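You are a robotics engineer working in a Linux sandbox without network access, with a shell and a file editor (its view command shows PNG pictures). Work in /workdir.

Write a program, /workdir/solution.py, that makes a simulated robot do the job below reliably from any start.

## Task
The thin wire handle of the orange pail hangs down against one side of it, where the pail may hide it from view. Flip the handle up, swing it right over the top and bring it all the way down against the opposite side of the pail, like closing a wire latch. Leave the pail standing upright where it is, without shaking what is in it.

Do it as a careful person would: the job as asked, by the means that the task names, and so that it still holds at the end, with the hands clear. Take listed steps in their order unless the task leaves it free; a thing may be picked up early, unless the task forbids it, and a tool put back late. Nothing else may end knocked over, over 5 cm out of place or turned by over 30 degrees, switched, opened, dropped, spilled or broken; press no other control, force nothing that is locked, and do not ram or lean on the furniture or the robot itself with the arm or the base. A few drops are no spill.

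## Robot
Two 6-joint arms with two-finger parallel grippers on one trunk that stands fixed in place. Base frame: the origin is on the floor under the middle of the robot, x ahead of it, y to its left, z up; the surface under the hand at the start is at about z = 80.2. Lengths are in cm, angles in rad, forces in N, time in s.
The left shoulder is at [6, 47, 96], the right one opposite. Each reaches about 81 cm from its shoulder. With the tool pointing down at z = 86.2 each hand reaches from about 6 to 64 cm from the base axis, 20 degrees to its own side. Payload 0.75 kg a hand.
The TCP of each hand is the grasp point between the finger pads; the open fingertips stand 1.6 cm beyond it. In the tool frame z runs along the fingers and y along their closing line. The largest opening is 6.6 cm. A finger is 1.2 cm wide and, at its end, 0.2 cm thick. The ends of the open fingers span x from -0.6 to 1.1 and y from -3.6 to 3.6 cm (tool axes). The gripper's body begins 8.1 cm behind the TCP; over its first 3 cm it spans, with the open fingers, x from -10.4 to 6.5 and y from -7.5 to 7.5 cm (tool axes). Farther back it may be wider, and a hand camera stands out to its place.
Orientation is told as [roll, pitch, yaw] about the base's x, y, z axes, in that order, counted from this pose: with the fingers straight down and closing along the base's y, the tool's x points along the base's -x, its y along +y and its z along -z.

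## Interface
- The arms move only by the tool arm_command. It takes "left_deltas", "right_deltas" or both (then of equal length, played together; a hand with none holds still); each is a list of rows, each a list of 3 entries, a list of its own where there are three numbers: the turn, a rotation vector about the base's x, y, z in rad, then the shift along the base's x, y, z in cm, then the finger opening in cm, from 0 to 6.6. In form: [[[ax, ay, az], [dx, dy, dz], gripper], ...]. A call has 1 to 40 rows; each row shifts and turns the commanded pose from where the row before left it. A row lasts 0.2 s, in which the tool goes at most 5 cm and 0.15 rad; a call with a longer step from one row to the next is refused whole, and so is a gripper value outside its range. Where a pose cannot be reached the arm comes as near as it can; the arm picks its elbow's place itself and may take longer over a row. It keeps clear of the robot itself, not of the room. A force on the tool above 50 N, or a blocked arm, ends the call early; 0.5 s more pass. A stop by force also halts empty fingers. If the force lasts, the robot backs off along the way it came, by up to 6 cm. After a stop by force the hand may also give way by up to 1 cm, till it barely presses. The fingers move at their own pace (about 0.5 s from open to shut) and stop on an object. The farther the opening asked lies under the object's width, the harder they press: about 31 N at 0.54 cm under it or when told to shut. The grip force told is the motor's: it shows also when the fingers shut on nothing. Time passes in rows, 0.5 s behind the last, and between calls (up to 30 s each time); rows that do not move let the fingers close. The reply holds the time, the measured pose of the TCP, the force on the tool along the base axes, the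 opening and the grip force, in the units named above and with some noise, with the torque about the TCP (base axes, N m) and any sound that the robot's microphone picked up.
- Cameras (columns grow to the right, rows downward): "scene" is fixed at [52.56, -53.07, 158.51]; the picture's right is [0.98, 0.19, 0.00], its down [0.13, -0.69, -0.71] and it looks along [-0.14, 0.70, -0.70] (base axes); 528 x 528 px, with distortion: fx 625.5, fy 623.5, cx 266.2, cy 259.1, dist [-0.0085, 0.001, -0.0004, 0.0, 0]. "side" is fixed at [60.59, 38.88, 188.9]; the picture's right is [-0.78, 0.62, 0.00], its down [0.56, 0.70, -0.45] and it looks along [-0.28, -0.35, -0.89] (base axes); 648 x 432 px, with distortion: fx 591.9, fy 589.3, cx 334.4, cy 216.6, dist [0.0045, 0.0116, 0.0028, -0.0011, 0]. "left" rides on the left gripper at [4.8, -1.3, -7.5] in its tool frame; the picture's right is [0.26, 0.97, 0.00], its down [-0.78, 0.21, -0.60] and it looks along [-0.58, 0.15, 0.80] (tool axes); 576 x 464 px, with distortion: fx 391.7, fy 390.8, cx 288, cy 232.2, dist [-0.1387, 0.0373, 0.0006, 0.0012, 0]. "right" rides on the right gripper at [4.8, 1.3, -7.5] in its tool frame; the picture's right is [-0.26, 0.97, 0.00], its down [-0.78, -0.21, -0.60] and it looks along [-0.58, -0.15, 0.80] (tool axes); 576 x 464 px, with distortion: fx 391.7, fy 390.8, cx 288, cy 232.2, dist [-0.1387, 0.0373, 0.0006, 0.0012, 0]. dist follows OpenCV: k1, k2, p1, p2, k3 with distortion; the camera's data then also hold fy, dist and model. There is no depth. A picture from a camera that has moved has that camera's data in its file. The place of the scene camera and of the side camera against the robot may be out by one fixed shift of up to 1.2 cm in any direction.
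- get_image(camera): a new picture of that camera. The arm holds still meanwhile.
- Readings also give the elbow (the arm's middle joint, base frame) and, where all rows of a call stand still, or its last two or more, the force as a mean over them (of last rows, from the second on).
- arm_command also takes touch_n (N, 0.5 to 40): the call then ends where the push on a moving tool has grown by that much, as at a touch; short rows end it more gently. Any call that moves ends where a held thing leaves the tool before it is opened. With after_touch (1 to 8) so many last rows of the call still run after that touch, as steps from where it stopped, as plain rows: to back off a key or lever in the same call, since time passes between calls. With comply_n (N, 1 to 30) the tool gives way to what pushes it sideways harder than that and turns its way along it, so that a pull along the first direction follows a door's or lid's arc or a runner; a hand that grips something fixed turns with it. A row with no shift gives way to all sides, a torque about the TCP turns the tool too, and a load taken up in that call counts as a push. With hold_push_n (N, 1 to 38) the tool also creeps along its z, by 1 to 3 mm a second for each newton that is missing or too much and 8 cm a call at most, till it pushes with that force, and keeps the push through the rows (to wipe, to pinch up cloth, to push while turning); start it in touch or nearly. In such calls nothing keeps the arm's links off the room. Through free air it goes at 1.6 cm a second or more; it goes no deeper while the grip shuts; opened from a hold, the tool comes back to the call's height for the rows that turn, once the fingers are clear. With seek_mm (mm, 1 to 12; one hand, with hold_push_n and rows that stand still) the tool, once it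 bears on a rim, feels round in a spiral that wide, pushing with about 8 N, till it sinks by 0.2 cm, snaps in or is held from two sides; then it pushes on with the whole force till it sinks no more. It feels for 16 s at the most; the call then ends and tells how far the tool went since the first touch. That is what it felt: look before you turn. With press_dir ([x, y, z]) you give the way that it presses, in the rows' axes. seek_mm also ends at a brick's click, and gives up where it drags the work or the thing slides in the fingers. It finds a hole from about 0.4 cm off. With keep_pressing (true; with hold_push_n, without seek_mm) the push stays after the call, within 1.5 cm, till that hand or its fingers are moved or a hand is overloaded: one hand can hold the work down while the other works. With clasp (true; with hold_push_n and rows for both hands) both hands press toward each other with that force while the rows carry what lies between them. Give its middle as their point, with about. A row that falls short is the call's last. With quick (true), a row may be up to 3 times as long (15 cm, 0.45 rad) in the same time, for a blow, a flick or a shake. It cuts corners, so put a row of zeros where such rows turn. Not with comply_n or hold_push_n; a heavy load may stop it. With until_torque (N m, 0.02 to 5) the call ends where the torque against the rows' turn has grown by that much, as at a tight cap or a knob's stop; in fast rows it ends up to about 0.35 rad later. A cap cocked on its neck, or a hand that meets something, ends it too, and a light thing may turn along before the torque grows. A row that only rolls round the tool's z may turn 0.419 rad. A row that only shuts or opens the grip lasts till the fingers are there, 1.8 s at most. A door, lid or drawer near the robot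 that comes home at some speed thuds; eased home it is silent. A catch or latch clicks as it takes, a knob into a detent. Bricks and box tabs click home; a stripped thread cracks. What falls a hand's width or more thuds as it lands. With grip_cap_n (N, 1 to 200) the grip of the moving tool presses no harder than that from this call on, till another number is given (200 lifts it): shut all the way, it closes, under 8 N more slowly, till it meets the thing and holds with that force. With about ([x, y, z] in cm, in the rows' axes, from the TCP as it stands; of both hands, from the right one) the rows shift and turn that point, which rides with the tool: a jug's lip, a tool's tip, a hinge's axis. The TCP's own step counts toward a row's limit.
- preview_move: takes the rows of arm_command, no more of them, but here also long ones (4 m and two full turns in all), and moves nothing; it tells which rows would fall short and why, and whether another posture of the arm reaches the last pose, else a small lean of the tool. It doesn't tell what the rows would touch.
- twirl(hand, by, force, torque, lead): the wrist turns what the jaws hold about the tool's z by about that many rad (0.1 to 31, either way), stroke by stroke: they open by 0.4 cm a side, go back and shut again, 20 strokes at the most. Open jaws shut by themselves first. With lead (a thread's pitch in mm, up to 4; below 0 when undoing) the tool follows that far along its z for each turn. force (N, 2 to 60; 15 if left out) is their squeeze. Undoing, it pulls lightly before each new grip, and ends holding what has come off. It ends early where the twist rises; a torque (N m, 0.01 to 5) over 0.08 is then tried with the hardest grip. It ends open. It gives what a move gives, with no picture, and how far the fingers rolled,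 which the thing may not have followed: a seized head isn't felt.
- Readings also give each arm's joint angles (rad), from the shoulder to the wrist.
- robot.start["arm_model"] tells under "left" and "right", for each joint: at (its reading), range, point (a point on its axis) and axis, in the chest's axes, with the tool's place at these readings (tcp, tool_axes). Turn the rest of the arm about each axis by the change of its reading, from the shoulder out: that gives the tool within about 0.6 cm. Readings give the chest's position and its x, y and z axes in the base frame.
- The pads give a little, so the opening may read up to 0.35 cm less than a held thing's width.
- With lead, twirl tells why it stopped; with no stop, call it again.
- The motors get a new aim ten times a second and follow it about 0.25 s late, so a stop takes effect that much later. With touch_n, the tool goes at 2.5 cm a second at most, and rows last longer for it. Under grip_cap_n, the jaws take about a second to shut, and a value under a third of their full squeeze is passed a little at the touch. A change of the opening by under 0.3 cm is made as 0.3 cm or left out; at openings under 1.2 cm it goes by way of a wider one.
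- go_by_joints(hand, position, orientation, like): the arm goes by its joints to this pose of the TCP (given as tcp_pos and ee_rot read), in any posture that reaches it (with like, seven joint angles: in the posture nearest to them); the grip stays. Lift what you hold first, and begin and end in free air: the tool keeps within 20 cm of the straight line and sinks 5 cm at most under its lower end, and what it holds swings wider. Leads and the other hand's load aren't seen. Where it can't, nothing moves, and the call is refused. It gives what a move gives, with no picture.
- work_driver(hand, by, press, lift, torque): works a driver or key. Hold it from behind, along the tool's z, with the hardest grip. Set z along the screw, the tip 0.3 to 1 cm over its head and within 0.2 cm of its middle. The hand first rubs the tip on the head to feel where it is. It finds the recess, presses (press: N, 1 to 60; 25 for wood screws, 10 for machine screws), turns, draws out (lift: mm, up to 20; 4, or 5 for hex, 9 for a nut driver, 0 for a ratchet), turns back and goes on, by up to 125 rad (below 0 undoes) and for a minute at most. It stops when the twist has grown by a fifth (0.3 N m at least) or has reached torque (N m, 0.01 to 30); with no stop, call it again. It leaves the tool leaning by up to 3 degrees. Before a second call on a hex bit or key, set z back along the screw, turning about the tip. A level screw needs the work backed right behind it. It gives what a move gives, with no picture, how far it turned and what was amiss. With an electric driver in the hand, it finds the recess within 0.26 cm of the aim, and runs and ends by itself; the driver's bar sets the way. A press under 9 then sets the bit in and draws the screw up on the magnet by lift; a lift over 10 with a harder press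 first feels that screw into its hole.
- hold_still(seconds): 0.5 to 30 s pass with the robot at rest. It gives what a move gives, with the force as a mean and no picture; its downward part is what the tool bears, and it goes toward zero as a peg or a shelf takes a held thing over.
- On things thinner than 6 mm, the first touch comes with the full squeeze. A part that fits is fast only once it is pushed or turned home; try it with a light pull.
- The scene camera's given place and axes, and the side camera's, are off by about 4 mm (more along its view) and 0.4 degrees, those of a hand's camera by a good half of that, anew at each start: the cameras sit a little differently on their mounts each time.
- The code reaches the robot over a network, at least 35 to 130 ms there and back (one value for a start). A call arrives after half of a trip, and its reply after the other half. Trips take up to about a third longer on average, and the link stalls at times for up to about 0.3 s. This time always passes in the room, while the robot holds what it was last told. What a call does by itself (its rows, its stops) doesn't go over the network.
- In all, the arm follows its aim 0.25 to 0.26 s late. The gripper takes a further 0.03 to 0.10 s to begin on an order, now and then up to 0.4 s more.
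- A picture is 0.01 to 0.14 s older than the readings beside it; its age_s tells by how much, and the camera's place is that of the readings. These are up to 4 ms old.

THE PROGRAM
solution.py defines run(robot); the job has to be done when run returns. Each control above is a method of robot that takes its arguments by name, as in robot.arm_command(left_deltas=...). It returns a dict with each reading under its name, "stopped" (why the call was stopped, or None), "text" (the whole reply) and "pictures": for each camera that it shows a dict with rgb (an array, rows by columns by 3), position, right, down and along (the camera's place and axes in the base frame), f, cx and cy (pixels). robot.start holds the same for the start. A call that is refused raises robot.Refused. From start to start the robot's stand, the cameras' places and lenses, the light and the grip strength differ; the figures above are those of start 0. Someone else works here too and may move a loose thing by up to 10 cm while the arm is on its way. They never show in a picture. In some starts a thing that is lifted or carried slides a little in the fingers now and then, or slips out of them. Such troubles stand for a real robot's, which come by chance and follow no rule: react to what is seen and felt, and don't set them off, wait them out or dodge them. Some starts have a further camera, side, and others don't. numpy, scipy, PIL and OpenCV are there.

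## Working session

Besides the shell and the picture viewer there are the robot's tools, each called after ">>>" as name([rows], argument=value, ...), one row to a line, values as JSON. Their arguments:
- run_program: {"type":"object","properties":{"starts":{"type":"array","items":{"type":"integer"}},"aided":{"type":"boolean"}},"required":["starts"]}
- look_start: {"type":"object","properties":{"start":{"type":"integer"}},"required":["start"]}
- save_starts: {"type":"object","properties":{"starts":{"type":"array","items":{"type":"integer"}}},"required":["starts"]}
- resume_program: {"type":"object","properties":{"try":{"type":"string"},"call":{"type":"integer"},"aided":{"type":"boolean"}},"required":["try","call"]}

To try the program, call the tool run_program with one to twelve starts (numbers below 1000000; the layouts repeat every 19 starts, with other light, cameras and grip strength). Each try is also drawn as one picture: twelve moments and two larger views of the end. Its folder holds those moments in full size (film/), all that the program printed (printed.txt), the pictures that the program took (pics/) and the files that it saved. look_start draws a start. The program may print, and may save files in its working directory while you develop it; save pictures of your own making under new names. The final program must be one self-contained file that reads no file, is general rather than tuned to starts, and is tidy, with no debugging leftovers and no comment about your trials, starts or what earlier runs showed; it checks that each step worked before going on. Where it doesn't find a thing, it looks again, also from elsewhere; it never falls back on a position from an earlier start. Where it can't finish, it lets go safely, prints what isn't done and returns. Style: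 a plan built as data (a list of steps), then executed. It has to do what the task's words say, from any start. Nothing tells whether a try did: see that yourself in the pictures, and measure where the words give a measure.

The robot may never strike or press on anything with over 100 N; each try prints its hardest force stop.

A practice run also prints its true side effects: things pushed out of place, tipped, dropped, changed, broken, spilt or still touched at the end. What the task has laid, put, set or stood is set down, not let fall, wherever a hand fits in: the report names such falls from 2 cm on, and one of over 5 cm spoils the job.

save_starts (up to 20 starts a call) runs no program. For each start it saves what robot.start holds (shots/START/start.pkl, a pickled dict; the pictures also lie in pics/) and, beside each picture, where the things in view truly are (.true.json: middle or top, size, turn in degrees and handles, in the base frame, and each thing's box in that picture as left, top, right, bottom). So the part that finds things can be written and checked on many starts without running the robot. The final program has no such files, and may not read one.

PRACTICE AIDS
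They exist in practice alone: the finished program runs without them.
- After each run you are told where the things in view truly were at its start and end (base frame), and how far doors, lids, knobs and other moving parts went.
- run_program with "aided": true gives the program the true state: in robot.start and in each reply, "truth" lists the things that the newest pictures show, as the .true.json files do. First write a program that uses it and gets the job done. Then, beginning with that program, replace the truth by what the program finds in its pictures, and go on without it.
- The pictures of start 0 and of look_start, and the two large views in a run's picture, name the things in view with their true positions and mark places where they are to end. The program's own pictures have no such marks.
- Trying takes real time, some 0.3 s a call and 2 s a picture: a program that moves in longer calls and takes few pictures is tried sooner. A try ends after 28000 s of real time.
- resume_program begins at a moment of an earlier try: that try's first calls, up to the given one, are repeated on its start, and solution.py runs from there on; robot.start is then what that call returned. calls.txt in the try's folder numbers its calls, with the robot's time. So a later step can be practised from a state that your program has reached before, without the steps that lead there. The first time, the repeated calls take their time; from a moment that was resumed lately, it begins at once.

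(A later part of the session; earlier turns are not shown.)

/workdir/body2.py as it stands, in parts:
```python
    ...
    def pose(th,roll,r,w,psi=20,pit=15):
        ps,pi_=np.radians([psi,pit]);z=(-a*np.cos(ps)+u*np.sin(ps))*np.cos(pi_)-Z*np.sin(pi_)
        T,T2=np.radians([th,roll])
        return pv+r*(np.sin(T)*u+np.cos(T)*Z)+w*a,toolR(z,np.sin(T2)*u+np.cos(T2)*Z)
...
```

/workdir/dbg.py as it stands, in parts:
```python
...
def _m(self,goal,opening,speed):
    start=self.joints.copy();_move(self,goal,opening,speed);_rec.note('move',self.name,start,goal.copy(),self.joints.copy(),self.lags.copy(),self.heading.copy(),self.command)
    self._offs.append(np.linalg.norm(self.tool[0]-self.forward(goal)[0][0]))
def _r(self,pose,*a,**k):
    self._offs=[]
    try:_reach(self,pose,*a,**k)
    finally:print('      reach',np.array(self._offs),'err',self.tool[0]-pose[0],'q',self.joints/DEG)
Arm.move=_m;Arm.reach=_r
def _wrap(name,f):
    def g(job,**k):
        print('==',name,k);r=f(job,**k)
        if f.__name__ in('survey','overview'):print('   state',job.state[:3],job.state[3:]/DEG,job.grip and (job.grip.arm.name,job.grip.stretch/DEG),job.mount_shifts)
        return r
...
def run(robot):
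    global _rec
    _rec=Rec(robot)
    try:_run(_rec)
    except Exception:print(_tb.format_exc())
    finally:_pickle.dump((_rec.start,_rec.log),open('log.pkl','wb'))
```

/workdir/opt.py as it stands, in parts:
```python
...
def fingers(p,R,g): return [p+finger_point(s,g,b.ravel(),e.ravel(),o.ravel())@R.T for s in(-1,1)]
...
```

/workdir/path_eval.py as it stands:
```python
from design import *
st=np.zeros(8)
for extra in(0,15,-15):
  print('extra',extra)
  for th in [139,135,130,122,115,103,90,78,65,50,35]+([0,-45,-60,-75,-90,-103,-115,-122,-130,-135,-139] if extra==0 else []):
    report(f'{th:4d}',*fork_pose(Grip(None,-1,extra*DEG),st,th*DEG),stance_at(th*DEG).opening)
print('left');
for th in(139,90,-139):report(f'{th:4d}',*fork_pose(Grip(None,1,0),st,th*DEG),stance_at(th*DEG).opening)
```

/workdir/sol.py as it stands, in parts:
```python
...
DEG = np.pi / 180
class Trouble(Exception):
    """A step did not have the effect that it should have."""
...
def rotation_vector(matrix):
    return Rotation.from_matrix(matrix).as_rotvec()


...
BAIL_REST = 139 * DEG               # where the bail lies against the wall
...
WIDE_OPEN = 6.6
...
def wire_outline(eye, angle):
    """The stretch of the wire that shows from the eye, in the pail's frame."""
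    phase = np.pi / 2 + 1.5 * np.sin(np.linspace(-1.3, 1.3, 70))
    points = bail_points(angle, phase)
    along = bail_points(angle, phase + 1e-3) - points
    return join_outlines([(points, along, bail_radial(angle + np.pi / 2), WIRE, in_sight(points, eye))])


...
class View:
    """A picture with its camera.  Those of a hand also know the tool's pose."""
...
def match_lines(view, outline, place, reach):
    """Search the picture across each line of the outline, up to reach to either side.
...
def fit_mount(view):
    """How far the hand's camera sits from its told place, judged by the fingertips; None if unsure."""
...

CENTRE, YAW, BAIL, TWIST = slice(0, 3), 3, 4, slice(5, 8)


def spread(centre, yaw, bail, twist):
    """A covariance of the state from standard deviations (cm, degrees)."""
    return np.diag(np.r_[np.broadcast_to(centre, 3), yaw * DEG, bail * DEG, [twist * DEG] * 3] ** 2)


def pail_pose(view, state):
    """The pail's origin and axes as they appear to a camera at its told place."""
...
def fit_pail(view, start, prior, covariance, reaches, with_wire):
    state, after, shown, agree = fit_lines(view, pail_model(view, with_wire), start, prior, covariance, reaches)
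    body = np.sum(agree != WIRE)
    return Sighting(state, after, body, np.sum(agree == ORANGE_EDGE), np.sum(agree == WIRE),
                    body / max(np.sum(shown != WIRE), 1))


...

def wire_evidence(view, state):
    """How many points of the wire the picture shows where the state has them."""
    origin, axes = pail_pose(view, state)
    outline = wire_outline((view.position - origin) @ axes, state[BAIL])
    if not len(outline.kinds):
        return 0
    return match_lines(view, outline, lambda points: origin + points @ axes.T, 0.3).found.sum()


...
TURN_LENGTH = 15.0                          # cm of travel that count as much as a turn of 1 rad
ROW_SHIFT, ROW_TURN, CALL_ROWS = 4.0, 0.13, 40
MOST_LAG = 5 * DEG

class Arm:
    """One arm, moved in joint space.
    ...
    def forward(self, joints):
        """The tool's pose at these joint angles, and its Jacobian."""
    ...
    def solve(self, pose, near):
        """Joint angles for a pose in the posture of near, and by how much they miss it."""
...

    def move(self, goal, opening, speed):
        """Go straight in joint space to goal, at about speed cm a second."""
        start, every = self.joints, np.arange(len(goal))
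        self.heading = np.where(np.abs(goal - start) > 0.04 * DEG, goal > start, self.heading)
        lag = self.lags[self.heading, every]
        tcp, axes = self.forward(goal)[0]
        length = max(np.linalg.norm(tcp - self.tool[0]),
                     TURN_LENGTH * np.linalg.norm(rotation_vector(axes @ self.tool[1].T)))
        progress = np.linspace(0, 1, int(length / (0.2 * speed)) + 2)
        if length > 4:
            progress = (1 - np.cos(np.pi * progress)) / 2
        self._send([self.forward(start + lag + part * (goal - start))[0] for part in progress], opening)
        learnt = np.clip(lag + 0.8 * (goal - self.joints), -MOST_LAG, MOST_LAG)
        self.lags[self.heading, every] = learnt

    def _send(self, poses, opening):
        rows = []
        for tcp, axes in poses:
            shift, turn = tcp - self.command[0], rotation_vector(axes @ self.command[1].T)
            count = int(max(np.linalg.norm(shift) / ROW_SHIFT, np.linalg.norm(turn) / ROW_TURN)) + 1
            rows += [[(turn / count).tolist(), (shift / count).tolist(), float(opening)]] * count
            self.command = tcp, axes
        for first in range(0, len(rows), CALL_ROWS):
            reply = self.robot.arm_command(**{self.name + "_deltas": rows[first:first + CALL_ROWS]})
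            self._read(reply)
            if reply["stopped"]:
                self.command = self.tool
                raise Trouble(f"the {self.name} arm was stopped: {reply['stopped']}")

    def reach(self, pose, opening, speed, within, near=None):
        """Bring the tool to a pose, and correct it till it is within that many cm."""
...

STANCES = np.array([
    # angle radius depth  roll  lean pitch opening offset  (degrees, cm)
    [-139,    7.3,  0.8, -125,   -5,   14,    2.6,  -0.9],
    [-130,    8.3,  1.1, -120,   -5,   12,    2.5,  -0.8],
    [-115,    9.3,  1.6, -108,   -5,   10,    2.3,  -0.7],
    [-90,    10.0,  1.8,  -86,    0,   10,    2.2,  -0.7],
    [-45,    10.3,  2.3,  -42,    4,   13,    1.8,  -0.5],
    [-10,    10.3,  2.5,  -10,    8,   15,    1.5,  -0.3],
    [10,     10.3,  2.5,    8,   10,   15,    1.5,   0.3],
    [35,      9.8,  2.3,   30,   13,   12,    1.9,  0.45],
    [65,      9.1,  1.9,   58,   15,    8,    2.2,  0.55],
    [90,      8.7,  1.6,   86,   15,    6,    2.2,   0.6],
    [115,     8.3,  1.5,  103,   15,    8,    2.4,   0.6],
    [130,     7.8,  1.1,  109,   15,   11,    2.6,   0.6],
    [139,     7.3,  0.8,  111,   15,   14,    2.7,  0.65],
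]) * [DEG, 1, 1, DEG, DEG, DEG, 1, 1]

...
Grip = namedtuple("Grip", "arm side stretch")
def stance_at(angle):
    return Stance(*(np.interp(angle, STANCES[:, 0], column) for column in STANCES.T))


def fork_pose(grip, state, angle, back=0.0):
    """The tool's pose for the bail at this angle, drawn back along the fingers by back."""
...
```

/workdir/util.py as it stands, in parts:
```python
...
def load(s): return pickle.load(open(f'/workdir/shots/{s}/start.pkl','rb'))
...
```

View /workdir/viz/s.png

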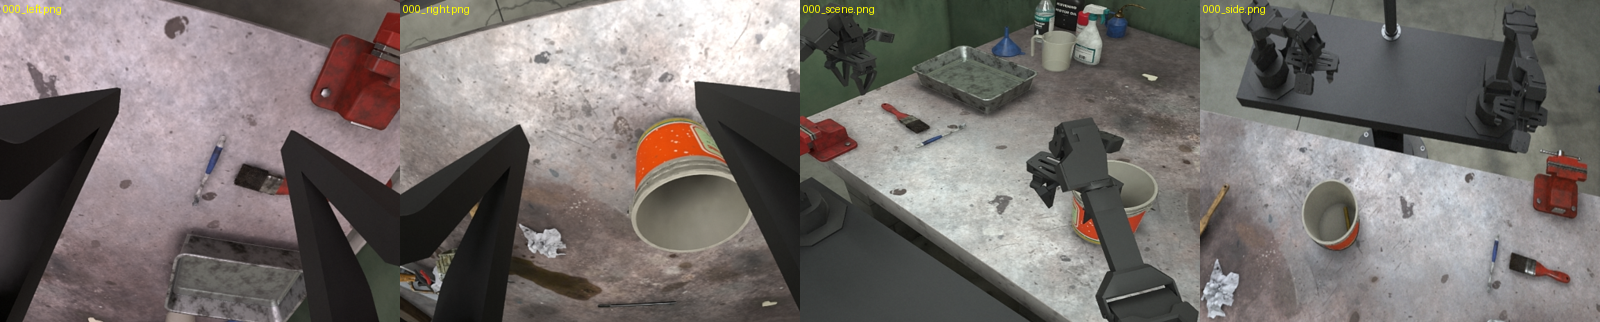

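```bash
cd /workdir && python3 - <<'E'
s=open('src/e_arm.py').read()
a=s.index("    def move(self");b=s.index("    def _send(")
s=s[:a]+'''    def move(self, goal, opening, speed):
        """Go straight in joint space to goal, at about speed cm a second."""
        start, every = self.joints, np.arange(len(goal))
        (tcp, axes), jacobian = self.forward(goal)
        moving = np.abs(goal - start) * np.linalg.norm(jacobian, axis=0) > LEAST_MOVE
        turned = moving & ((goal > start) != self.heading)
        self.heading = np.where(turned, 1 - self.heading, self.heading)
        lag = self.lags[self.heading, every]
        length = max(np.linalg.norm(tcp - self.tool[0]),
                     TURN_LENGTH * np.linalg.norm(rotation_vector(axes @ self.tool[1].T)))
        progress = np.linspace(0, 1, int(length / (0.2 * speed)) + 2)
        if length > 4:
            progress = (1 - np.cos(np.pi * progress)) / 2
        self._send([self.forward(start + lag + part * (goal - start))[0] for part in progress], opening)

        # A miss just after a turn tells of friction; any other, of a load that shifts both lags.
        miss = moving * (goal - self.joints)
        self.lags[self.heading, every] += np.where(turned, 0.9, 0.7) * miss
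        self.lags[1 - self.heading, every] += np.where(turned, 0.0, 0.7) * miss
        self.lags = np.clip(self.lags, -MOST_LAG, MOST_LAG)

'''+s[b:]
s=s.replace("MOST_LAG = 5 * DEG","LEAST_MOVE, MOST_LAG = 0.06, 6 * DEG")
open('src/e_arm.py','w').write(s)

s=open('src/d_pail.py').read()
a=s.index("def wire_evidence")
s=s[:a]+'''def recognise_pail(view, state, covariance):
    """The pail's body near its expected place in a hand's picture; None if it is not there."""
    turns = np.arange(-12, 13, 3) * DEG
    starts = [state + np.r_[np.zeros(5), tilt * view.axes[0] + pan * view.axes[1]] for tilt in turns for pan in turns]
    best = max((fit_pail(view, start, state, covariance, WIDE_SEARCH, False) for start in starts),
               key=lambda sighting: sighting.body)
    return best if best.body >= 90 and best.share > 0.45 and np.linalg.norm(best.state[TWIST]) < 11 * DEG else None


def wire_evidence(view, state):
    """How many points of the wire the picture shows where the state has them."""
    origin, axes = pail_pose(view, state)
    outline = wire_outline((view.position - origin) @ axes, state[BAIL])
    if not len(outline.kinds):
        return 0
    return match_lines(view, outline, lambda points: origin + points @ axes.T, 0.3).found.sum()


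def find_bail(sighted, known_yaw):
    """The yaw and the bail's angle that best explain some (view, state) pairs; None if no wire shows.

    The bail hangs on either side at any yaw, or it was left standing near the top.
    """
    guesses = [(yaw, side * BAIL_REST) for side in (1, -1) for yaw in np.arange(-90, 90, 2) * DEG]
    guesses += [(known_yaw, angle) for angle in np.arange(-20, 21, 2) * DEG]
    evidence = gaussian_filter1d([sum(wire_evidence(view, np.r_[state[CENTRE], guess, state[TWIST]])
                                      for view, state in sighted) for guess in guesses], 0.7, output=float)
    return guesses[evidence.argmax()] if evidence.max() > 9 else None


'''
s=s.replace('''CENTRE, YAW, BAIL, TWIST = slice(0, 3), 3, 4, slice(5, 8)
''','''CENTRE, YAW, BAIL, TWIST = slice(0, 3), 3, 4, slice(5, 8)
WIDE_SEARCH, CLOSE_SEARCH = (1.5, 1.0, 0.6, 0.4, 0.25, 0.2), (0.8, 0.6, 0.4, 0.25, 0.2)
''')
open('src/d_pail.py','w').write(s)

s=open('src/f_fork.py').read()
a=s.index("STANCES = ");b=s.index("]) * [DEG")
s=s[:a]+'''STANCES = np.array([
    # angle radius depth  roll  lean pitch opening offset  (degrees, cm)
    [-139,    7.3,  0.8, -125,   -5,   14,    2.6,  -0.9],
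    [-125,    7.9,  1.0, -116,   -5,   11,    2.4,  -0.8],
    [-90,     8.4,  1.0,  -86,    0,    9,    2.0,  -0.7],
    [-45,     8.6,  1.0,  -43,    4,   10,    1.6,  -0.5],
    [-12,     8.6,  1.0,  -12,    8,   11,    1.3,  -0.3],
    [12,      8.6,  1.0,   11,   10,   11,    1.3,   0.3],
    [45,      8.6,  1.1,   42,   13,   10,    1.6,   0.5],
    [90,      8.4,  1.1,   86,   15,    7,    2.0,   0.6],
    [125,     7.9,  1.1,  107,   15,   10,    2.5,   0.6],
    [139,     7.3,  0.8,  111,   15,   14,    2.7,  0.65],
'''+s[b:]
open('src/f_fork.py','w').write(s)
E
cat > src/g_job.py <<'E'

# ---------------------------------------------------------------- the job

# Joint angles that serve either arm: fingers toward the middle, and fingers down to look over the bench.
SIDEWAYS_POSTURE = np.array([0.3, 0.7, 0.0, 1.2, 1.2, 1.2, 1.2])
LOOKOUTS = [np.array([turn, -0.25, 0.0, 1.35, 0.0, 1.7, 0.0]) for turn in (0.0, 0.5, 0.8, 1.1)]
LEAST_ELBOW_BEND, ROLL_RESERVE = 0.55, 7 * DEG
OVERVIEW_ANGLES, OVERVIEW_BACK = np.array([20, -30, 55]) * DEG, 18.0
FREE_SPEED, NEAR_SPEED, CARRY_SPEED = 12.0, 2.0, 3.0        # cm a second
ATTEMPTS = 4


def steps_between(start, end, longest):
    return np.linspace(start, end, int(np.ceil(abs(end - start) / longest)) + 1)[1:]


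def overview_posture(grip, state):
    """The joint angles at the first overview; None if the arm cannot do the whole swing in this way."""
    arm = grip.arm
    first, _ = arm.solve(fork_pose(grip, state, OVERVIEW_ANGLES[0], OVERVIEW_BACK), SIDEWAYS_POSTURE)
    for end in (BAIL_REST, -BAIL_REST):
        joints = first
        for angle in steps_between(OVERVIEW_ANGLES[0], end, 25 * DEG):
            joints, miss = arm.solve(fork_pose(grip, state, angle), joints)
            if miss > 0.05 or joints[3] < LEAST_ELBOW_BEND or abs(joints[-1]) > arm.limits[1, -1] - ROLL_RESERVE:
                return None
    return first


class Job:
    """What is known of the pail and of the working hand, and the steps that act on them."""

    def __init__(self, robot):
        self.robot = robot
        self.arms = {name: Arm(robot, name) for name in ("left", "right")}
        self.mount_shifts = {name: [] for name in self.arms}
        self.state, self.covariance = np.zeros(8), None
        self.seen_from = None               # the TCP at the last look
        self.stood_at = None                # the pail's place when the wire was taken
        self.way = None                     # the sign of the bail's angle at the end
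        self.grip = None
        self.angle = self.back = None       # the fork's place while the hand is at the pail
        self.done = False

    # -------- looking

    def view(self, camera):
        picture = self.robot.get_image(camera=camera)["pictures"][camera]
        if camera not in self.arms:
            return View(picture)
        arm, shifts = self.arms[camera], self.mount_shifts[camera]
        shift = fit_mount(View(picture, arm.tool, arm.opening)) if arm.opening > WIDE_OPEN - 0.3 else None
        if shift is not None:
            shifts.append(shift)
        return View(picture, arm.tool, arm.opening, np.median(shifts or [np.zeros(3)], axis=0))

    def search(self, cameras):
        """A (view, state) pair for each of these cameras that shows the pail."""
        views = [self.view(camera) for camera in cameras]
        return [(view, found.state) for view, found in zip(views, map(find_pail, views)) if found]

    def look(self, bail, doubt, reaches=CLOSE_SEARCH):
        """Refine the state by the hand's camera, and tell whether the wire shows near the angle bail.

        doubt says in degrees how well that angle is known.
        """
        view = self.view(self.grip.arm.name)
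        self.state[BAIL] = bail
        self.covariance[BAIL] = self.covariance[:, BAIL] = 0
        drift = spread(0.15 + 0.015 * np.linalg.norm(view.tool[0] - self.seen_from), 0.4, doubt, 0.4)
        sighting = fit_pail(view, self.state, self.state, self.covariance + drift, reaches, True)
        if sighting.share < 0.3:
            raise Trouble("the pail is not where it was")
        self.state, self.covariance, self.seen_from = sighting.state, sighting.covariance, view.tool[0]
        return sighting.wire >= 0 and abs(self.state[BAIL] - bail) < (1 + 2 * doubt) * DEG

    # -------- moving

    def place(self, angle, back, opening, speed, within, near=None):
        self.angle, self.back = angle, back
        self.grip.arm.reach(fork_pose(self.grip, self.state, angle, back), opening, speed, within, near)

    def circle(self, angle, back, within=4.0):
        """Go round the hinge with open fingers, clear of the pail."""
        for between in steps_between(self.angle, angle, 45 * DEG)[:-1]:
            self.place(between, max(back, self.back), WIDE_OPEN, FREE_SPEED, 4.0)
        self.place(angle, back, WIDE_OPEN, min(back, FREE_SPEED), within)

    def swing(self, angle):
        """Go round the hinge with the wire between the fingers."""
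        for between in steps_between(self.angle, angle, 10 * DEG):
            self.place(between, 0.0, stance_at(between).opening, CARRY_SPEED, 0.4)

    def draw_out(self):
        if self.back < 3:
            self.place(self.angle, 3.0, stance_at(self.angle).opening, NEAR_SPEED, 1.0)

    def retreat(self):
        """Take the hand straight back from the pail, and then to where it began."""
        if self.angle is not None:
            self.draw_out()
            self.place(self.angle, OVERVIEW_BACK, WIDE_OPEN, FREE_SPEED, 4.0)
            self.circle(OVERVIEW_ANGLES[0], OVERVIEW_BACK)
            self.grip.arm.move(self.grip.arm.start_joints, WIDE_OPEN, FREE_SPEED)
            self.angle = self.back = None

    # -------- steps

    def survey(self):
        fixed = [camera for camera in self.robot.start["pictures"] if camera not in self.arms]
        sighted, lookouts = self.search(fixed), list(LOOKOUTS)
        while not sighted:
            if not lookouts:
                raise Trouble("the pail is not to be seen")
            posture = lookouts.pop(0)
            for arm in self.arms.values():
                arm.move(posture, WIDE_OPEN, FREE_SPEED)
            sighted = self.search(fixed) or self.search(self.arms)
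        yaw, bail = find_bail(sighted, self.state[YAW]) or self.state[[YAW, BAIL]]
        self.state = np.r_[np.mean([state[CENTRE] for _, state in sighted], axis=0), yaw, bail, np.zeros(3)]
        self.covariance = spread(1.5 if sighted[0][0].tool is None else 4.0, 5, 0.5, 4)

    def come_beside(self):
        hands = [("left", 1), ("right", -1)][::1 if self.state[CENTRE][1] > 0 else -1]
        for stretch in np.arange(0, 21, 5) * DEG:
            for name, side in hands:
                self.grip = Grip(self.arms[name], side, stretch)
                posture = overview_posture(self.grip, self.state)
                if posture is not None:
                    return self.place(OVERVIEW_ANGLES[0], OVERVIEW_BACK, WIDE_OPEN, FREE_SPEED, 4.0, posture)
        raise Trouble("neither hand can follow the bail all the way round")

    def inspect(self):
        for angle in OVERVIEW_ANGLES:
            if angle != self.angle:
                self.circle(angle, OVERVIEW_BACK)
            view = self.view(self.grip.arm.name)
            body = recognise_pail(view, self.state, self.covariance)
            bail = body and find_bail([(view, body.state)], self.state[YAW])
            if bail:
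                break
        else:
            raise Trouble("the wire is not to be seen" if body else "the pail is not where it was")
        turned = abs(bail[0] - self.state[YAW]) > 15 * DEG
        self.state[[YAW, BAIL]] = body.state[[YAW, BAIL]] = bail
        if turned:
            raise Trouble("the hinge lies another way than it seemed")
        whole = fit_pail(view, body.state, self.state, self.covariance, CLOSE_SEARCH[2:], True)
        self.state, self.covariance, self.seen_from = whole.state, whole.covariance, view.tool[0]
        if self.stood_at is None:
            self.way = -np.sign(bail[1])
        self.done = bail[1] == self.way * BAIL_REST

    def hover(self, back, ahead=0):
        bail = self.state[BAIL]
        self.circle(bail + self.way * ahead * DEG, back, 0.1 * back)
        if not self.look(bail, 0.3, WIDE_SEARCH):
            raise Trouble("the wire is not where it was")

    def take(self):
        self.stood_at = self.state[CENTRE].copy()
        for back in (1.7, 0.0):
            self.place(self.angle, back, stance_at(self.angle).opening, NEAR_SPEED, 0.25)
            if not self.look(self.angle, 2.0):
                raise Trouble("the wire is not between the fingers")

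    def carry(self, angle):
        if self.way * self.angle >= angle * DEG:
            return
        self.swing(self.way * angle * DEG)
        if not self.look(self.angle, 3.0):
            self.swing(np.sign(self.angle) * BAIL_REST)     # sets it down if it is still there after all
            raise Trouble("the wire is not between the fingers")
        if np.linalg.norm(self.state[CENTRE] - self.stood_at) > 2.5:
            raise Trouble("the pail is being dragged along")

    def release(self):
        self.draw_out()
        self.circle(self.angle, 9.0)
        self.done = self.look(self.way * BAIL_REST, 1.5, WIDE_SEARCH)
        if not self.done:
            raise Trouble("the bail does not lie against the pail")


# Distances are in cm back from the wire; angles are in degrees, and grow the way that the bail goes.
PLAN = [
    ("find the pail", Job.survey, {}),
    ("bring a hand beside the pail", Job.come_beside, {}),
    ("find the bail", Job.inspect, {}),
    ("move to the wire", Job.hover, dict(back=14)),
    ("come nearer", Job.hover, dict(back=8)),
    ("rehearse the lift, to learn the arm's lags", Job.hover, dict(back=5, ahead=35)),
    ("stop before the wire", Job.hover, dict(back=4)),
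    ("take the wire between the fingers", Job.take, {}),
    ("flip the bail up", Job.carry, dict(angle=-120)),
    ("raise the bail past the rim", Job.carry, dict(angle=-80)),
    ("raise the bail toward the top", Job.carry, dict(angle=-35)),
    ("swing the bail over the top", Job.carry, dict(angle=35)),
    ("lower the bail to the rim", Job.carry, dict(angle=80)),
    ("lower the bail along the wall", Job.carry, dict(angle=120)),
    ("lay the bail against the wall", Job.carry, dict(angle=141)),
    ("draw the fingers out", Job.release, {}),
]


def run(robot):
    job = Job(robot)
    failures = (Trouble, robot.Refused)
    for _ in range(ATTEMPTS):
        for name, step, arguments in PLAN:
            try:
                step(job, **arguments)
            except failures as failure:
                print(f"Could not {name}: {failure}.")
                break
            if job.done:
                break
        try:
            job.retreat()
        except failures as failure:
            print(f"Could not take the hand away: {failure}.")
            break
        if job.done:
            break
    print("The bail lies against the opposite side of the pail." if job.done else
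          "Not done: the bail does not lie against the opposite side of the pail.")
E
python3 - <<'E'
s=open('/workdir/dbg.py').read()
s=s.replace("in('survey','overview')","in('survey','come_beside')").replace(",job.mount_shifts)",")")
s=s.replace("    finally:print('      reach',np.array(self._offs),'err',self.tool[0]-pose[0],'q',self.joints/DEG)","    finally:\n        if max(self._offs+[0])>.45:print('      reach',np.array(self._offs))")
s=s.replace("    self._offs.append(","    self.__dict__.setdefault('_offs',[]).append(")
s=s.replace("    finally:_pickle.dump((_rec.start,_rec.log),open('log.pkl','wb'))","    finally:_pickle.dump((_rec.start,_rec.log),open('log.pkl','wb'));print('.'*1500)")
open('/workdir/dbg.py','w').write(s)
E
python3 mk.py dbg.py; python3 path_eval.py | head -22;  python3 - <<'E'
from util import *
from sol import *
np.set_printoptions(precision=1,suppress=True)
C=type('R',(),{'start':load(2)})
for h in('left','right'):
    a=Arm(C,h)
    for q in LOOKOUTS:print(h,a.forward(q)[0][0],a.forward(q)[0][1][:,2])
E
```

```text
extra 0
 139 | clear  0.85 hold  1.45 blocks  110.2.. 127.2 | clear  0.88 hold  0.65 blocks  140.1.. 151.6 | body  5.1 table  5.9
 135 | clear  1.00 hold  1.46 blocks  107.0.. 123.2 | clear  0.98 hold  0.73 blocks  136.3.. 147.9 | body  5.0 table  5.9
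 130 | clear  1.20 hold  1.47 blocks  103.1.. 118.2 | clear  1.12 hold  0.84 blocks  131.4.. 143.1 | body  4.7 table  6.0
 122 | clear  1.49 hold  1.46 blocks   96.3.. 110.4 | clear  1.43 hold  0.96 blocks  123.6.. 134.9 | body  4.5 table  6.4
 115 | clear  1.32 hold  1.43 blocks   89.7.. 103.5 | clear  1.73 hold  0.97 blocks  116.6.. 127.3 | body  4.5 table  7.3
 103 | clear  1.35 hold  1.38 blocks   78.4..  92.8 | clear  2.09 hold  1.01 blocks  104.5.. 114.7 | body  4.6 table  8.9
  90 | clear  1.36 hold  1.32 blocks   67.1..  81.1 | clear  1.71 hold  1.05 blocks   91.4.. 100.3 | body  4.7 table 10.4
  78 | clear  0.99 hold  1.40 blocks   54.9..  69.9 | clear  1.68 hold  1.04 blocks   79.0..  87.7 | body  5.0 table 11.9
  65 | clear  1.84 hold  1.46 blocks   42.5..  57.6 | clear  1.28 hold  1.04 blocks   65.6..  73.8 | body  5.5 table 13.9
  50 | clear  3.34 hold  1.49 blocks   29.1..  43.4 | clear  2.17 hold  1.05 blocks   50.2..  58.0 | body  6.2 table 15.0
  35 | clear  4.46 hold  1.44 blocks   16.6..  29.3 | clear  3.46 hold  1.05 blocks   35.3..  42.7 | body  7.0 table 15.3
   0 | clear  5.27 hold  1.19 blocks  -11.7..  -2.6 | clear  5.30 hold  0.99 blocks    3.0..   9.8 | body  8.4 table 16.1
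 -45 | clear  2.63 hold  1.08 blocks  -53.1.. -45.7 | clear  3.85 hold  1.16 blocks  -38.1.. -29.1 | body  8.3 table 15.5
 -60 | clear  1.32 hold  1.06 blocks  -67.7.. -60.7 | clear  2.44 hold  1.24 blocks  -52.2.. -42.4 | body  7.9 table 14.8
 -75 | clear  1.44 hold  1.05 blocks  -83.1.. -75.7 | clear  1.10 hold  1.30 blocks  -66.4.. -55.5 | body  7.5 table 12.7
 -90 | clear  1.61 hold  1.04 blocks  -98.3.. -90.7 | clear  1.22 hold  1.33 blocks  -80.4.. -69.4 | body  7.0 table 10.9
-103 | clear  1.95 hold  1.02 blocks -112.0..-103.9 | clear  1.31 hold  1.38 blocks  -92.3.. -80.3 | body  6.5 table  9.2
-115 | clear  1.67 hold  1.00 blocks -124.7..-116.0 | clear  1.30 hold  1.39 blocks -103.2.. -90.3 | body  6.1 table  7.5
-122 | clear  1.39 hold  1.00 blocks -132.1..-123.0 | clear  1.59 hold  1.39 blocks -109.6.. -96.5 | body  5.9 table  6.7
-130 | clear  1.08 hold  0.93 blocks -140.7..-130.8 | clear  1.36 hold  1.37 blocks -116.2..-102.7 | body  5.9 table  6.2
-135 | clear  0.92 hold  0.87 blocks -145.6..-135.8 | clear  1.20 hold  1.35 blocks -120.1..-106.1 | body  5.9 table  6.2
left [ 37.8  47.  121.3] [ 0.3 -0.  -0.9]
left [ 33.9  31.8 121.3] [ 0.3 -0.2 -0.9]
left [ 28.2  24.2 121.3] [ 0.2 -0.2 -0.9]
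left [ 20.4  18.7 121.3] [ 0.2 -0.3 -0.9]
right [ 37.8 -47.  121.3] [ 0.3  0.  -0.9]
right [ 33.9 -31.8 121.3] [ 0.3  0.2 -0.9]
right [ 28.1 -24.2 121.3] [ 0.2  0.2 -0.9]
right [ 20.4 -18.7 121.3] [ 0.2  0.3 -0.9]
```

```bash
cd /workdir && ls && cat mk.py && cat dbg.py && wc -l src/*.py && cat src/a_head.py src/b_model.py src/c_view.py
```

```text
ana.py
ba.py
ba2.py
body1.py
body2.py
calib.py
con.py
dbg.py
design.py
fx.pkl
kin.py
lag.py
lag2.py
lag3.py
mk.py
opt.py
ov.py
ovl.py
path_eval.py
pics
rec.py
runs
sheet.py
shots
sol.py
solution.py
src
start0
t1.py
t10.py
t2.py
t3.py
t4.py
t5.py
t6.py
t7.py
t8.py
t9.py
util.py
viz
vs.pkl
vs2.pkl
import glob,sys
def text(): return ''.join(open(f).read() for f in sorted(glob.glob('/workdir/src/*.py')))
if __name__=='__main__':
    t=text();open('/workdir/sol.py','w').write(t)
    if len(sys.argv)>1:
        open('/workdir/solution.py','w').write(t if sys.argv[1]=='final' else t+open('/workdir/'+sys.argv[1]).read())


# ---- debug wrapper
import pickle as _pickle, traceback as _tb
np.set_printoptions(precision=2,suppress=True,linewidth=170)
class Rec:
    def __init__(s,robot): s._r=robot;s.log=[];s.start=robot.start;s.Refused=robot.Refused;s.truth=None;s._t(robot.start);s.time=0
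    def _t(s,r):
        for t in r.get('truth') or []:
            if t['name']=='wire bail': s.truth=t
    def __getattr__(s,n):
        def f(**k):
            r=getattr(s._r,n)(**k);s.log.append((n,k,r));s._t(r);s.time=r.get('time',s.time);return r
        return f
    def note(s,*a): s.log.append(('note',a,None))
_run=run;_fit=fit_pail;_rec=None
def fit_pail(view,start,prior,covariance,reaches,with_wire):
    s=_fit(view,start,prior,covariance,reaches,with_wire)
    if with_wire and _rec is not None:
        t=_rec.truth;_rec.note('fit',start.copy(),prior.copy(),covariance.copy(),s.state.copy(),view.tool,view.opening,view.position)
        print(f'   look#{len([1 for e in _rec.log if e[0]!="note"])} t={_rec.time:.0f} body {s.body} wire {s.wire} share {s.share:.2f} centre',s.state[:3],'d',s.state[:3]-prior[:3],'yaw,bail,twist',s.state[3:]/DEG,
              *(['| true',np.array(t['pivot']),round(np.degrees(np.arctan2(t['axis'][0],-t['axis'][1])),1),-t['now']] if t else []))
    return s
_reach=Arm.reach;_move=Arm.move
def _m(self,goal,opening,speed):
    start=self.joints.copy();_move(self,goal,opening,speed);_rec.note('move',self.name,start,goal.copy(),self.joints.copy(),self.lags.copy(),self.heading.copy(),self.command)
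    self.__dict__.setdefault('_offs',[]).append(np.linalg.norm(self.tool[0]-self.forward(goal)[0][0]))
def _r(self,pose,*a,**k):
    self._offs=[]
    try:_reach(self,pose,*a,**k)
    finally:
        if max(self._offs+[0])>.45:print('      reach',np.array(self._offs))
Arm.move=_m;Arm.reach=_r
def _wrap(name,f):
    def g(job,**k):
        print('==',name,k);r=f(job,**k)
        if f.__name__ in('survey','come_beside'):print('   state',job.state[:3],job.state[3:]/DEG,job.grip and (job.grip.arm.name,job.grip.stretch/DEG))
        return r
    return g
PLAN[:]=[(n,_wrap(n,f),a) for n,f,a in PLAN]
def run(robot):
    global _rec
    _rec=Rec(robot)
    try:_run(_rec)
    except Exception:print(_tb.format_exc())
    finally:_pickle.dump((_rec.start,_rec.log),open('log.pkl','wb'));print('.'*1500)
   41 src/a_head.py
  102 src/b_model.py
  144 src/c_view.py
  114 src/d_pail.py
  110 src/e_arm.py
   45 src/f_fork.py
  226 src/g_job.py
  782 total
"""Swing the wire bail of the orange pail over the top to its opposite side.

One hand comes in along the hinge and takes a leg of the bail loosely between
its fingers, as in a fork.  It carries the wire round the hinge and lays it
against the far wall, so the pail itself is never held or pushed.

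Lengths are in cm and angles in rad, unless a name or a comment says degrees.
"""
from collections import namedtuple

import cv2
import numpy as np
from scipy.ndimage import gaussian_filter1d, map_coordinates, maximum_filter1d
from scipy.spatial.transform import Rotation

X, Y, Z = np.eye(3)
DEG = np.pi / 180


class Trouble(Exception):
    """A step did not have the effect that it should have."""


# ---------------------------------------------------------------- geometry

def unit(v):
    return v / np.maximum(np.linalg.norm(v, axis=-1, keepdims=True), 1e-12)


def rotation(vector):
    return Rotation.from_rotvec(vector).as_matrix()


def rotation_vector(matrix):
    return Rotation.from_matrix(matrix).as_rotvec()


def ring(radius, height, azimuth):
    return np.stack(np.broadcast_arrays(radius * np.cos(azimuth), radius * np.sin(azimuth), height), -1)


# ---------------------------------------------------------------- shapes
# The pail's frame has its origin in the middle of the hinge, y along the hinge
# and z up.  The bail's angle counts from upright toward +x.

BENCH_Z = 80.2                      # roughly; only where the search begins
HINGE_HEIGHT = 16.5
RIM_Z, RIM_INNER, RIM_OUTER = 2.52, 8.85, 9.55
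WALL_RADIUS, WALL_TAPER = 8.98, 0.074
RIBS_Z, BAND_TOP_Z, BAND_FOOT_Z, STRIPE_Z = -0.9, -2.05, -13.6, -14.36
BAIL_HALF_WIDTH, BAIL_REACH, BAIL_FULLNESS = 10.19, 13.38, 0.727
BAIL_REST = 139 * DEG               # where the bail lies against the wall

# In the tool's frame: the edge that ends a finger, and how the finger grows behind it.
TIP_Z, TIP_MIDDLE_X, TIP_HALF_WIDTH = 1.6, 0.4, 0.5
FINGER_FLARE, FINGER_WEDGE = 0.21, 0.42
WIDE_OPEN = 6.6

ORANGE_EDGE, TEAL_STRIPE, RIM_EDGE, WIRE, FINGER_EDGE = range(5)

# Points on lines that show in a picture, each with its line's direction, the
# direction in which it looks across the line, and the kind of line.
Outline = namedtuple("Outline", "points along across kinds")


def join_outlines(parts):
    """One Outline from parts (points, along, across, kind, shown)."""
    columns = [[np.broadcast_to(value, points.shape)[shown] for value in (points, along, across)]
               + [np.full(len(points), kind)[shown]] for points, along, across, kind, shown in parts]
    return Outline(*(np.concatenate(column) for column in zip(*columns)))


def wall_radius(z):
    return WALL_RADIUS + WALL_TAPER * z


def bail_radial(angle):
    return np.array([np.sin(angle), 0.0, np.cos(angle)])


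def bail_points(angle, phase):
    """The wire, from the lug at +y (phase 0) to the lug at -y (phase pi)."""
    return (np.multiply.outer(BAIL_REACH * np.sin(phase) ** BAIL_FULLNESS, bail_radial(angle))
            + np.multiply.outer(BAIL_HALF_WIDTH * np.cos(phase), Y))


def in_sight(points, eye):
    """Which points the pail's own body does not hide from the eye."""
    rays = points + unit(eye - points) * np.arange(0.8, 25, 0.5)[:, None, None]
    z = rays[..., 2]
    body = np.where(z > RIBS_Z, RIM_OUTER, wall_radius(z) - 0.15)
    return ~((z < RIM_Z) & (np.hypot(rays[..., 0], rays[..., 1]) < body)).any(0)


def body_outline(eye):
    """The lines on the pail's body that show from the eye, in the pail's frame."""
    azimuth = np.linspace(0, 2 * np.pi, 120, endpoint=False)
    tangent = ring(1, 0, azimuth + np.pi / 2)
    facing = np.arctan2(eye[1], eye[0])
    half = np.arccos(np.clip(wall_radius(eye[2]) / np.hypot(eye[0], eye[1]), -1, 1))
    front = np.cos(azimuth - facing) > np.cos(0.9 * half)
    parts = [(ring(RIM_INNER, RIM_Z, azimuth), tangent, ring(1, 0, azimuth), RIM_EDGE,
              np.full(len(azimuth), eye[2] > RIM_Z + 4))]
    for z, across, kind in ((BAND_TOP_Z, Z, ORANGE_EDGE), (BAND_FOOT_Z, -Z, ORANGE_EDGE),
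                            (STRIPE_Z, -Z, TEAL_STRIPE)):
        points = ring(wall_radius(z), z, azimuth)
        parts.append((points, tangent, across, kind, front & in_sight(points, eye)))
    z = np.linspace(BAND_FOOT_Z + 0.4, BAND_TOP_Z - 0.4, 24)
    for flank in (facing - half, facing + half):
        points = ring(wall_radius(z), z, flank)
        parts.append((points, ring(WALL_TAPER, 1, flank), ring(1, 0, flank), ORANGE_EDGE, in_sight(points, eye)))
    return join_outlines(parts)


def wire_outline(eye, angle):
    """The stretch of the wire that shows from the eye, in the pail's frame."""
    phase = np.pi / 2 + 1.5 * np.sin(np.linspace(-1.3, 1.3, 70))
    points = bail_points(angle, phase)
    along = bail_points(angle, phase + 1e-3) - points
    return join_outlines([(points, along, bail_radial(angle + np.pi / 2), WIRE, in_sight(points, eye))])


def finger_point(side, opening, back, edge, outer):
    """A point on one of a finger's four long edges, so far back from its tip, in the tool's frame."""
    return np.stack(np.broadcast_arrays(TIP_MIDDLE_X + edge * (TIP_HALF_WIDTH + FINGER_FLARE * back),
                                        side * (opening / 2 + outer * (0.1 + FINGER_WEDGE * back)),
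                                        TIP_Z - back), -1)


def finger_outline(opening):
    """The silhouette of both fingertips as the hand's camera sees it, in the tool's frame."""
    back = np.linspace(0.2, 1.6, 12)
    every = np.ones(len(back), bool)
    parts = []
    for side in (-1, 1):
        for edge, outer, across in ((1, 1, X), (-1, 0, -side * Y)):
            points = finger_point(side, opening, back, edge, outer)
            parts.append((points, points[1] - points[0], across, FINGER_EDGE, every))
        tip = finger_point(side, opening, 0.0, np.linspace(-0.7, 0.7, len(back)), 0)
        parts.append((tip, X, -side * Y, FINGER_EDGE, every))
    return join_outlines(parts)


# ---------------------------------------------------------------- pictures

PROFILE_STEP = 0.05                 # spacing of the samples across a line


class View:
    """A picture with its camera.  Those of a hand also know the tool's pose."""

    def __init__(self, picture, tool=None, opening=WIDE_OPEN, mount_shift=np.zeros(3)):
        self.axes = np.array([picture[name] for name in ("right", "down", "along")], float)
        self.position = np.array(picture["position"], float)
        self.focus = np.array([picture["f"], picture.get("fy", picture["f"])])
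        self.middle = np.array([picture["cx"], picture["cy"]])
        self.distortion = picture.get("dist", np.zeros(5))
        rgb = cv2.GaussianBlur(np.asarray(picture["rgb"], np.float32), (0, 0), 0.7)
        self.warmth = (rgb[..., 0] - rgb[..., 1]) / (rgb.sum(-1) + 30)
        self.light = np.log(rgb.max(-1) + 10)
        self.whole = np.ones(self.light.shape, np.uint8)
        self.clear = self.whole.copy()
        self.tool, self.opening = tool, opening
        if tool is not None:
            self.position += tool[1] @ mount_shift
            self._mask_fingers()

    def _mask_fingers(self):
        tcp, axes = self.tool
        for side in (-1, 1):
            corners = np.concatenate([finger_point(side, self.opening, np.linspace(0, 7.5, 11), edge, outer)
                                      for edge in (-1, 1) for outer in (0, 1)])
            hull = cv2.convexHull(self.project(tcp + corners @ axes.T).astype(np.int32))
            cv2.fillConvexPoly(self.clear, hull, 0)
            cv2.polylines(self.clear, [hull], True, 0, 9)

    def depth(self, points):
        return np.maximum((points - self.position) @ self.axes[2], 1.0)

    def project(self, points):
        flat = (points - self.position) @ self.axes[:2].T / self.depth(points)[..., None]
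        x, y = flat[..., 0], flat[..., 1]
        k1, k2, p1, p2, k3 = self.distortion
        r2 = np.minimum(x * x + y * y, 2.0)
        radial = 1 + r2 * (k1 + r2 * (k2 + r2 * k3))
        bent = np.stack([x * radial + 2 * p1 * x * y + p2 * (r2 + 2 * x * x),
                         y * radial + 2 * p2 * x * y + p1 * (r2 + 2 * y * y)], -1)
        return bent * self.focus + self.middle

    @staticmethod
    def sample(channel, pixels, order=1):
        return map_coordinates(channel, [pixels[..., 1], pixels[..., 0]], order=order)


def line_strength(kinds, warmth, light):
    """How much each sample of a profile looks like its kind of line; 1 is just enough."""
    def at(profile, offset):
        return np.roll(profile, -round(offset / PROFILE_STEP), axis=1)

    warmth, light = (gaussian_filter1d(profile, 1.0, axis=1) for profile in (warmth, light))
    warmest_beyond = at(maximum_filter1d(warmth, 13, axis=1), 0.65)
    orange = (at(warmth, -0.25) > 0.17) & (at(warmth, -0.45) > 0.17) & (warmest_beyond < 0.15)
    brightening = at(light, 0.1) - at(light, -0.1)
    strength = {
        ORANGE_EDGE: orange * (at(warmth, -0.1) - at(warmth, 0.1)) / 0.07,
        TEAL_STRIPE: (np.minimum(at(warmth, -0.45), at(warmth, 0.45)) - gaussian_filter1d(warmth, 3, axis=1)) / 0.06,
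        RIM_EDGE: brightening / 0.04,
        WIRE: (np.minimum(at(light, -0.35), at(light, 0.35)) - gaussian_filter1d(light, 1.8, axis=1)) / 0.17,
        FINGER_EDGE: brightening * (at(light, -0.2) < np.log(120)) / 0.2,
    }
    return np.select([kinds[:, None] == kind for kind in strength], list(strength.values()))


# Per outline point: whether it lies in the picture, whether its line was found
# there, at which pixel, and the direction and scale (cm a pixel) across the line.
Matches = namedtuple("Matches", "shown found pixels normals scale")


def match_lines(view, outline, place, reach):
    """Search the picture across each line of the outline, up to reach to either side.

    place takes the outline's points to the frame in which the camera is given.
    """
    points = place(outline.points)
    pixels = view.project(points)
    along = unit(view.project(place(outline.points + 0.01 * unit(outline.along))) - pixels)
    normals = along[:, ::-1] * [-1, 1]
    outward = view.project(place(outline.points + 0.01 * outline.across)) - pixels
    normals *= np.where((outward * normals).sum(1) < 0, -1, 1)[:, None]
    scale = view.depth(points) / view.focus[0]

    offsets = np.arange(-reach - 1, reach + 1.001, PROFILE_STEP)
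    spots = pixels[:, None] + offsets[:, None] * (normals / scale[:, None])[:, None]
    usable = view.whole if FINGER_EDGE in outline.kinds else view.clear
    blocked = maximum_filter1d(view.sample(usable, spots, 0) == 0, 9, axis=1)
    strength = line_strength(outline.kinds, view.sample(view.warmth, spots), view.sample(view.light, spots))
    before, after = np.roll(strength, 1, axis=1), np.roll(strength, -1, axis=1)
    peaks = ((strength > 1) & (strength > before) & (strength >= after) & (np.minimum(before, after) > 0)
             & ~blocked & (np.abs(offsets) <= reach))
    best = (peaks * np.minimum(strength, 3) * np.exp(-(offsets / reach) ** 2)).argmax(1)
    pick = np.arange(len(best)), best
    bend = np.minimum(before[pick] - 2 * strength[pick] + after[pick], -1e-6)
    offset = offsets[best] + PROFILE_STEP * np.clip((before[pick] - after[pick]) / (2 * bend), -1, 1)
    found = peaks[pick]
    return Matches(found | ~blocked[:, len(offsets) // 2], found,
                   pixels + normals * (offset / scale)[:, None], normals, scale)


def fit_lines(view, model, start, prior, covariance, reaches):
    """Move a model's parameters until its lines lie on those in the picture.

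    model(x) gives (outline, place), where place(x, points) puts the outline's points
    into the camera's frame.  Gives the parameters, their covariance, and the kinds of
    the lines' points that should show and of those that do.
    """
    x, stiffness = np.array(start, float), np.linalg.inv(covariance)
    for reach in reaches:
        outline, place = model(x)
        match = match_lines(view, outline, lambda points: place(x, points), reach)

        def misses(state):
            apart = view.project(place(state, outline.points)) - match.pixels
            return (apart * match.normals).sum(1) * match.scale

        slopes = np.stack([misses(x + 1e-4 * e) - misses(x) for e in np.eye(len(x))], 1) / 1e-4
        for _ in range(4):
            miss = misses(x)
            weights = match.found / (1 + (miss / (0.3 * reach)) ** 2) ** 2 / (0.08 + 0.2 * reach) ** 2
            information = stiffness + slopes.T @ (weights[:, None] * slopes)
            x = x - np.linalg.solve(information, stiffness @ (x - prior) + slopes.T @ (weights * miss))
    agree = match.found & (np.abs(misses(x)) < 0.06 + 0.5 * match.scale)
    return x, np.linalg.inv(information), outline.kinds[match.shown], outline.kinds[agree]


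def fit_mount(view):
    """How far the hand's camera sits from its told place, judged by the fingertips; None if unsure."""
    tcp, axes = view.tool
    outline = finger_outline(view.opening)

    def model(_):
        return outline, lambda shift, points: tcp + (points - shift) @ axes.T

    shift, _, _, agree = fit_lines(view, model, np.zeros(3), np.zeros(3), 0.3 ** 2 * np.eye(3),
                                   (0.8, 0.6, 0.4, 0.2, 0.15))
    return shift if len(agree) > 0.75 * len(outline.kinds) else None
```

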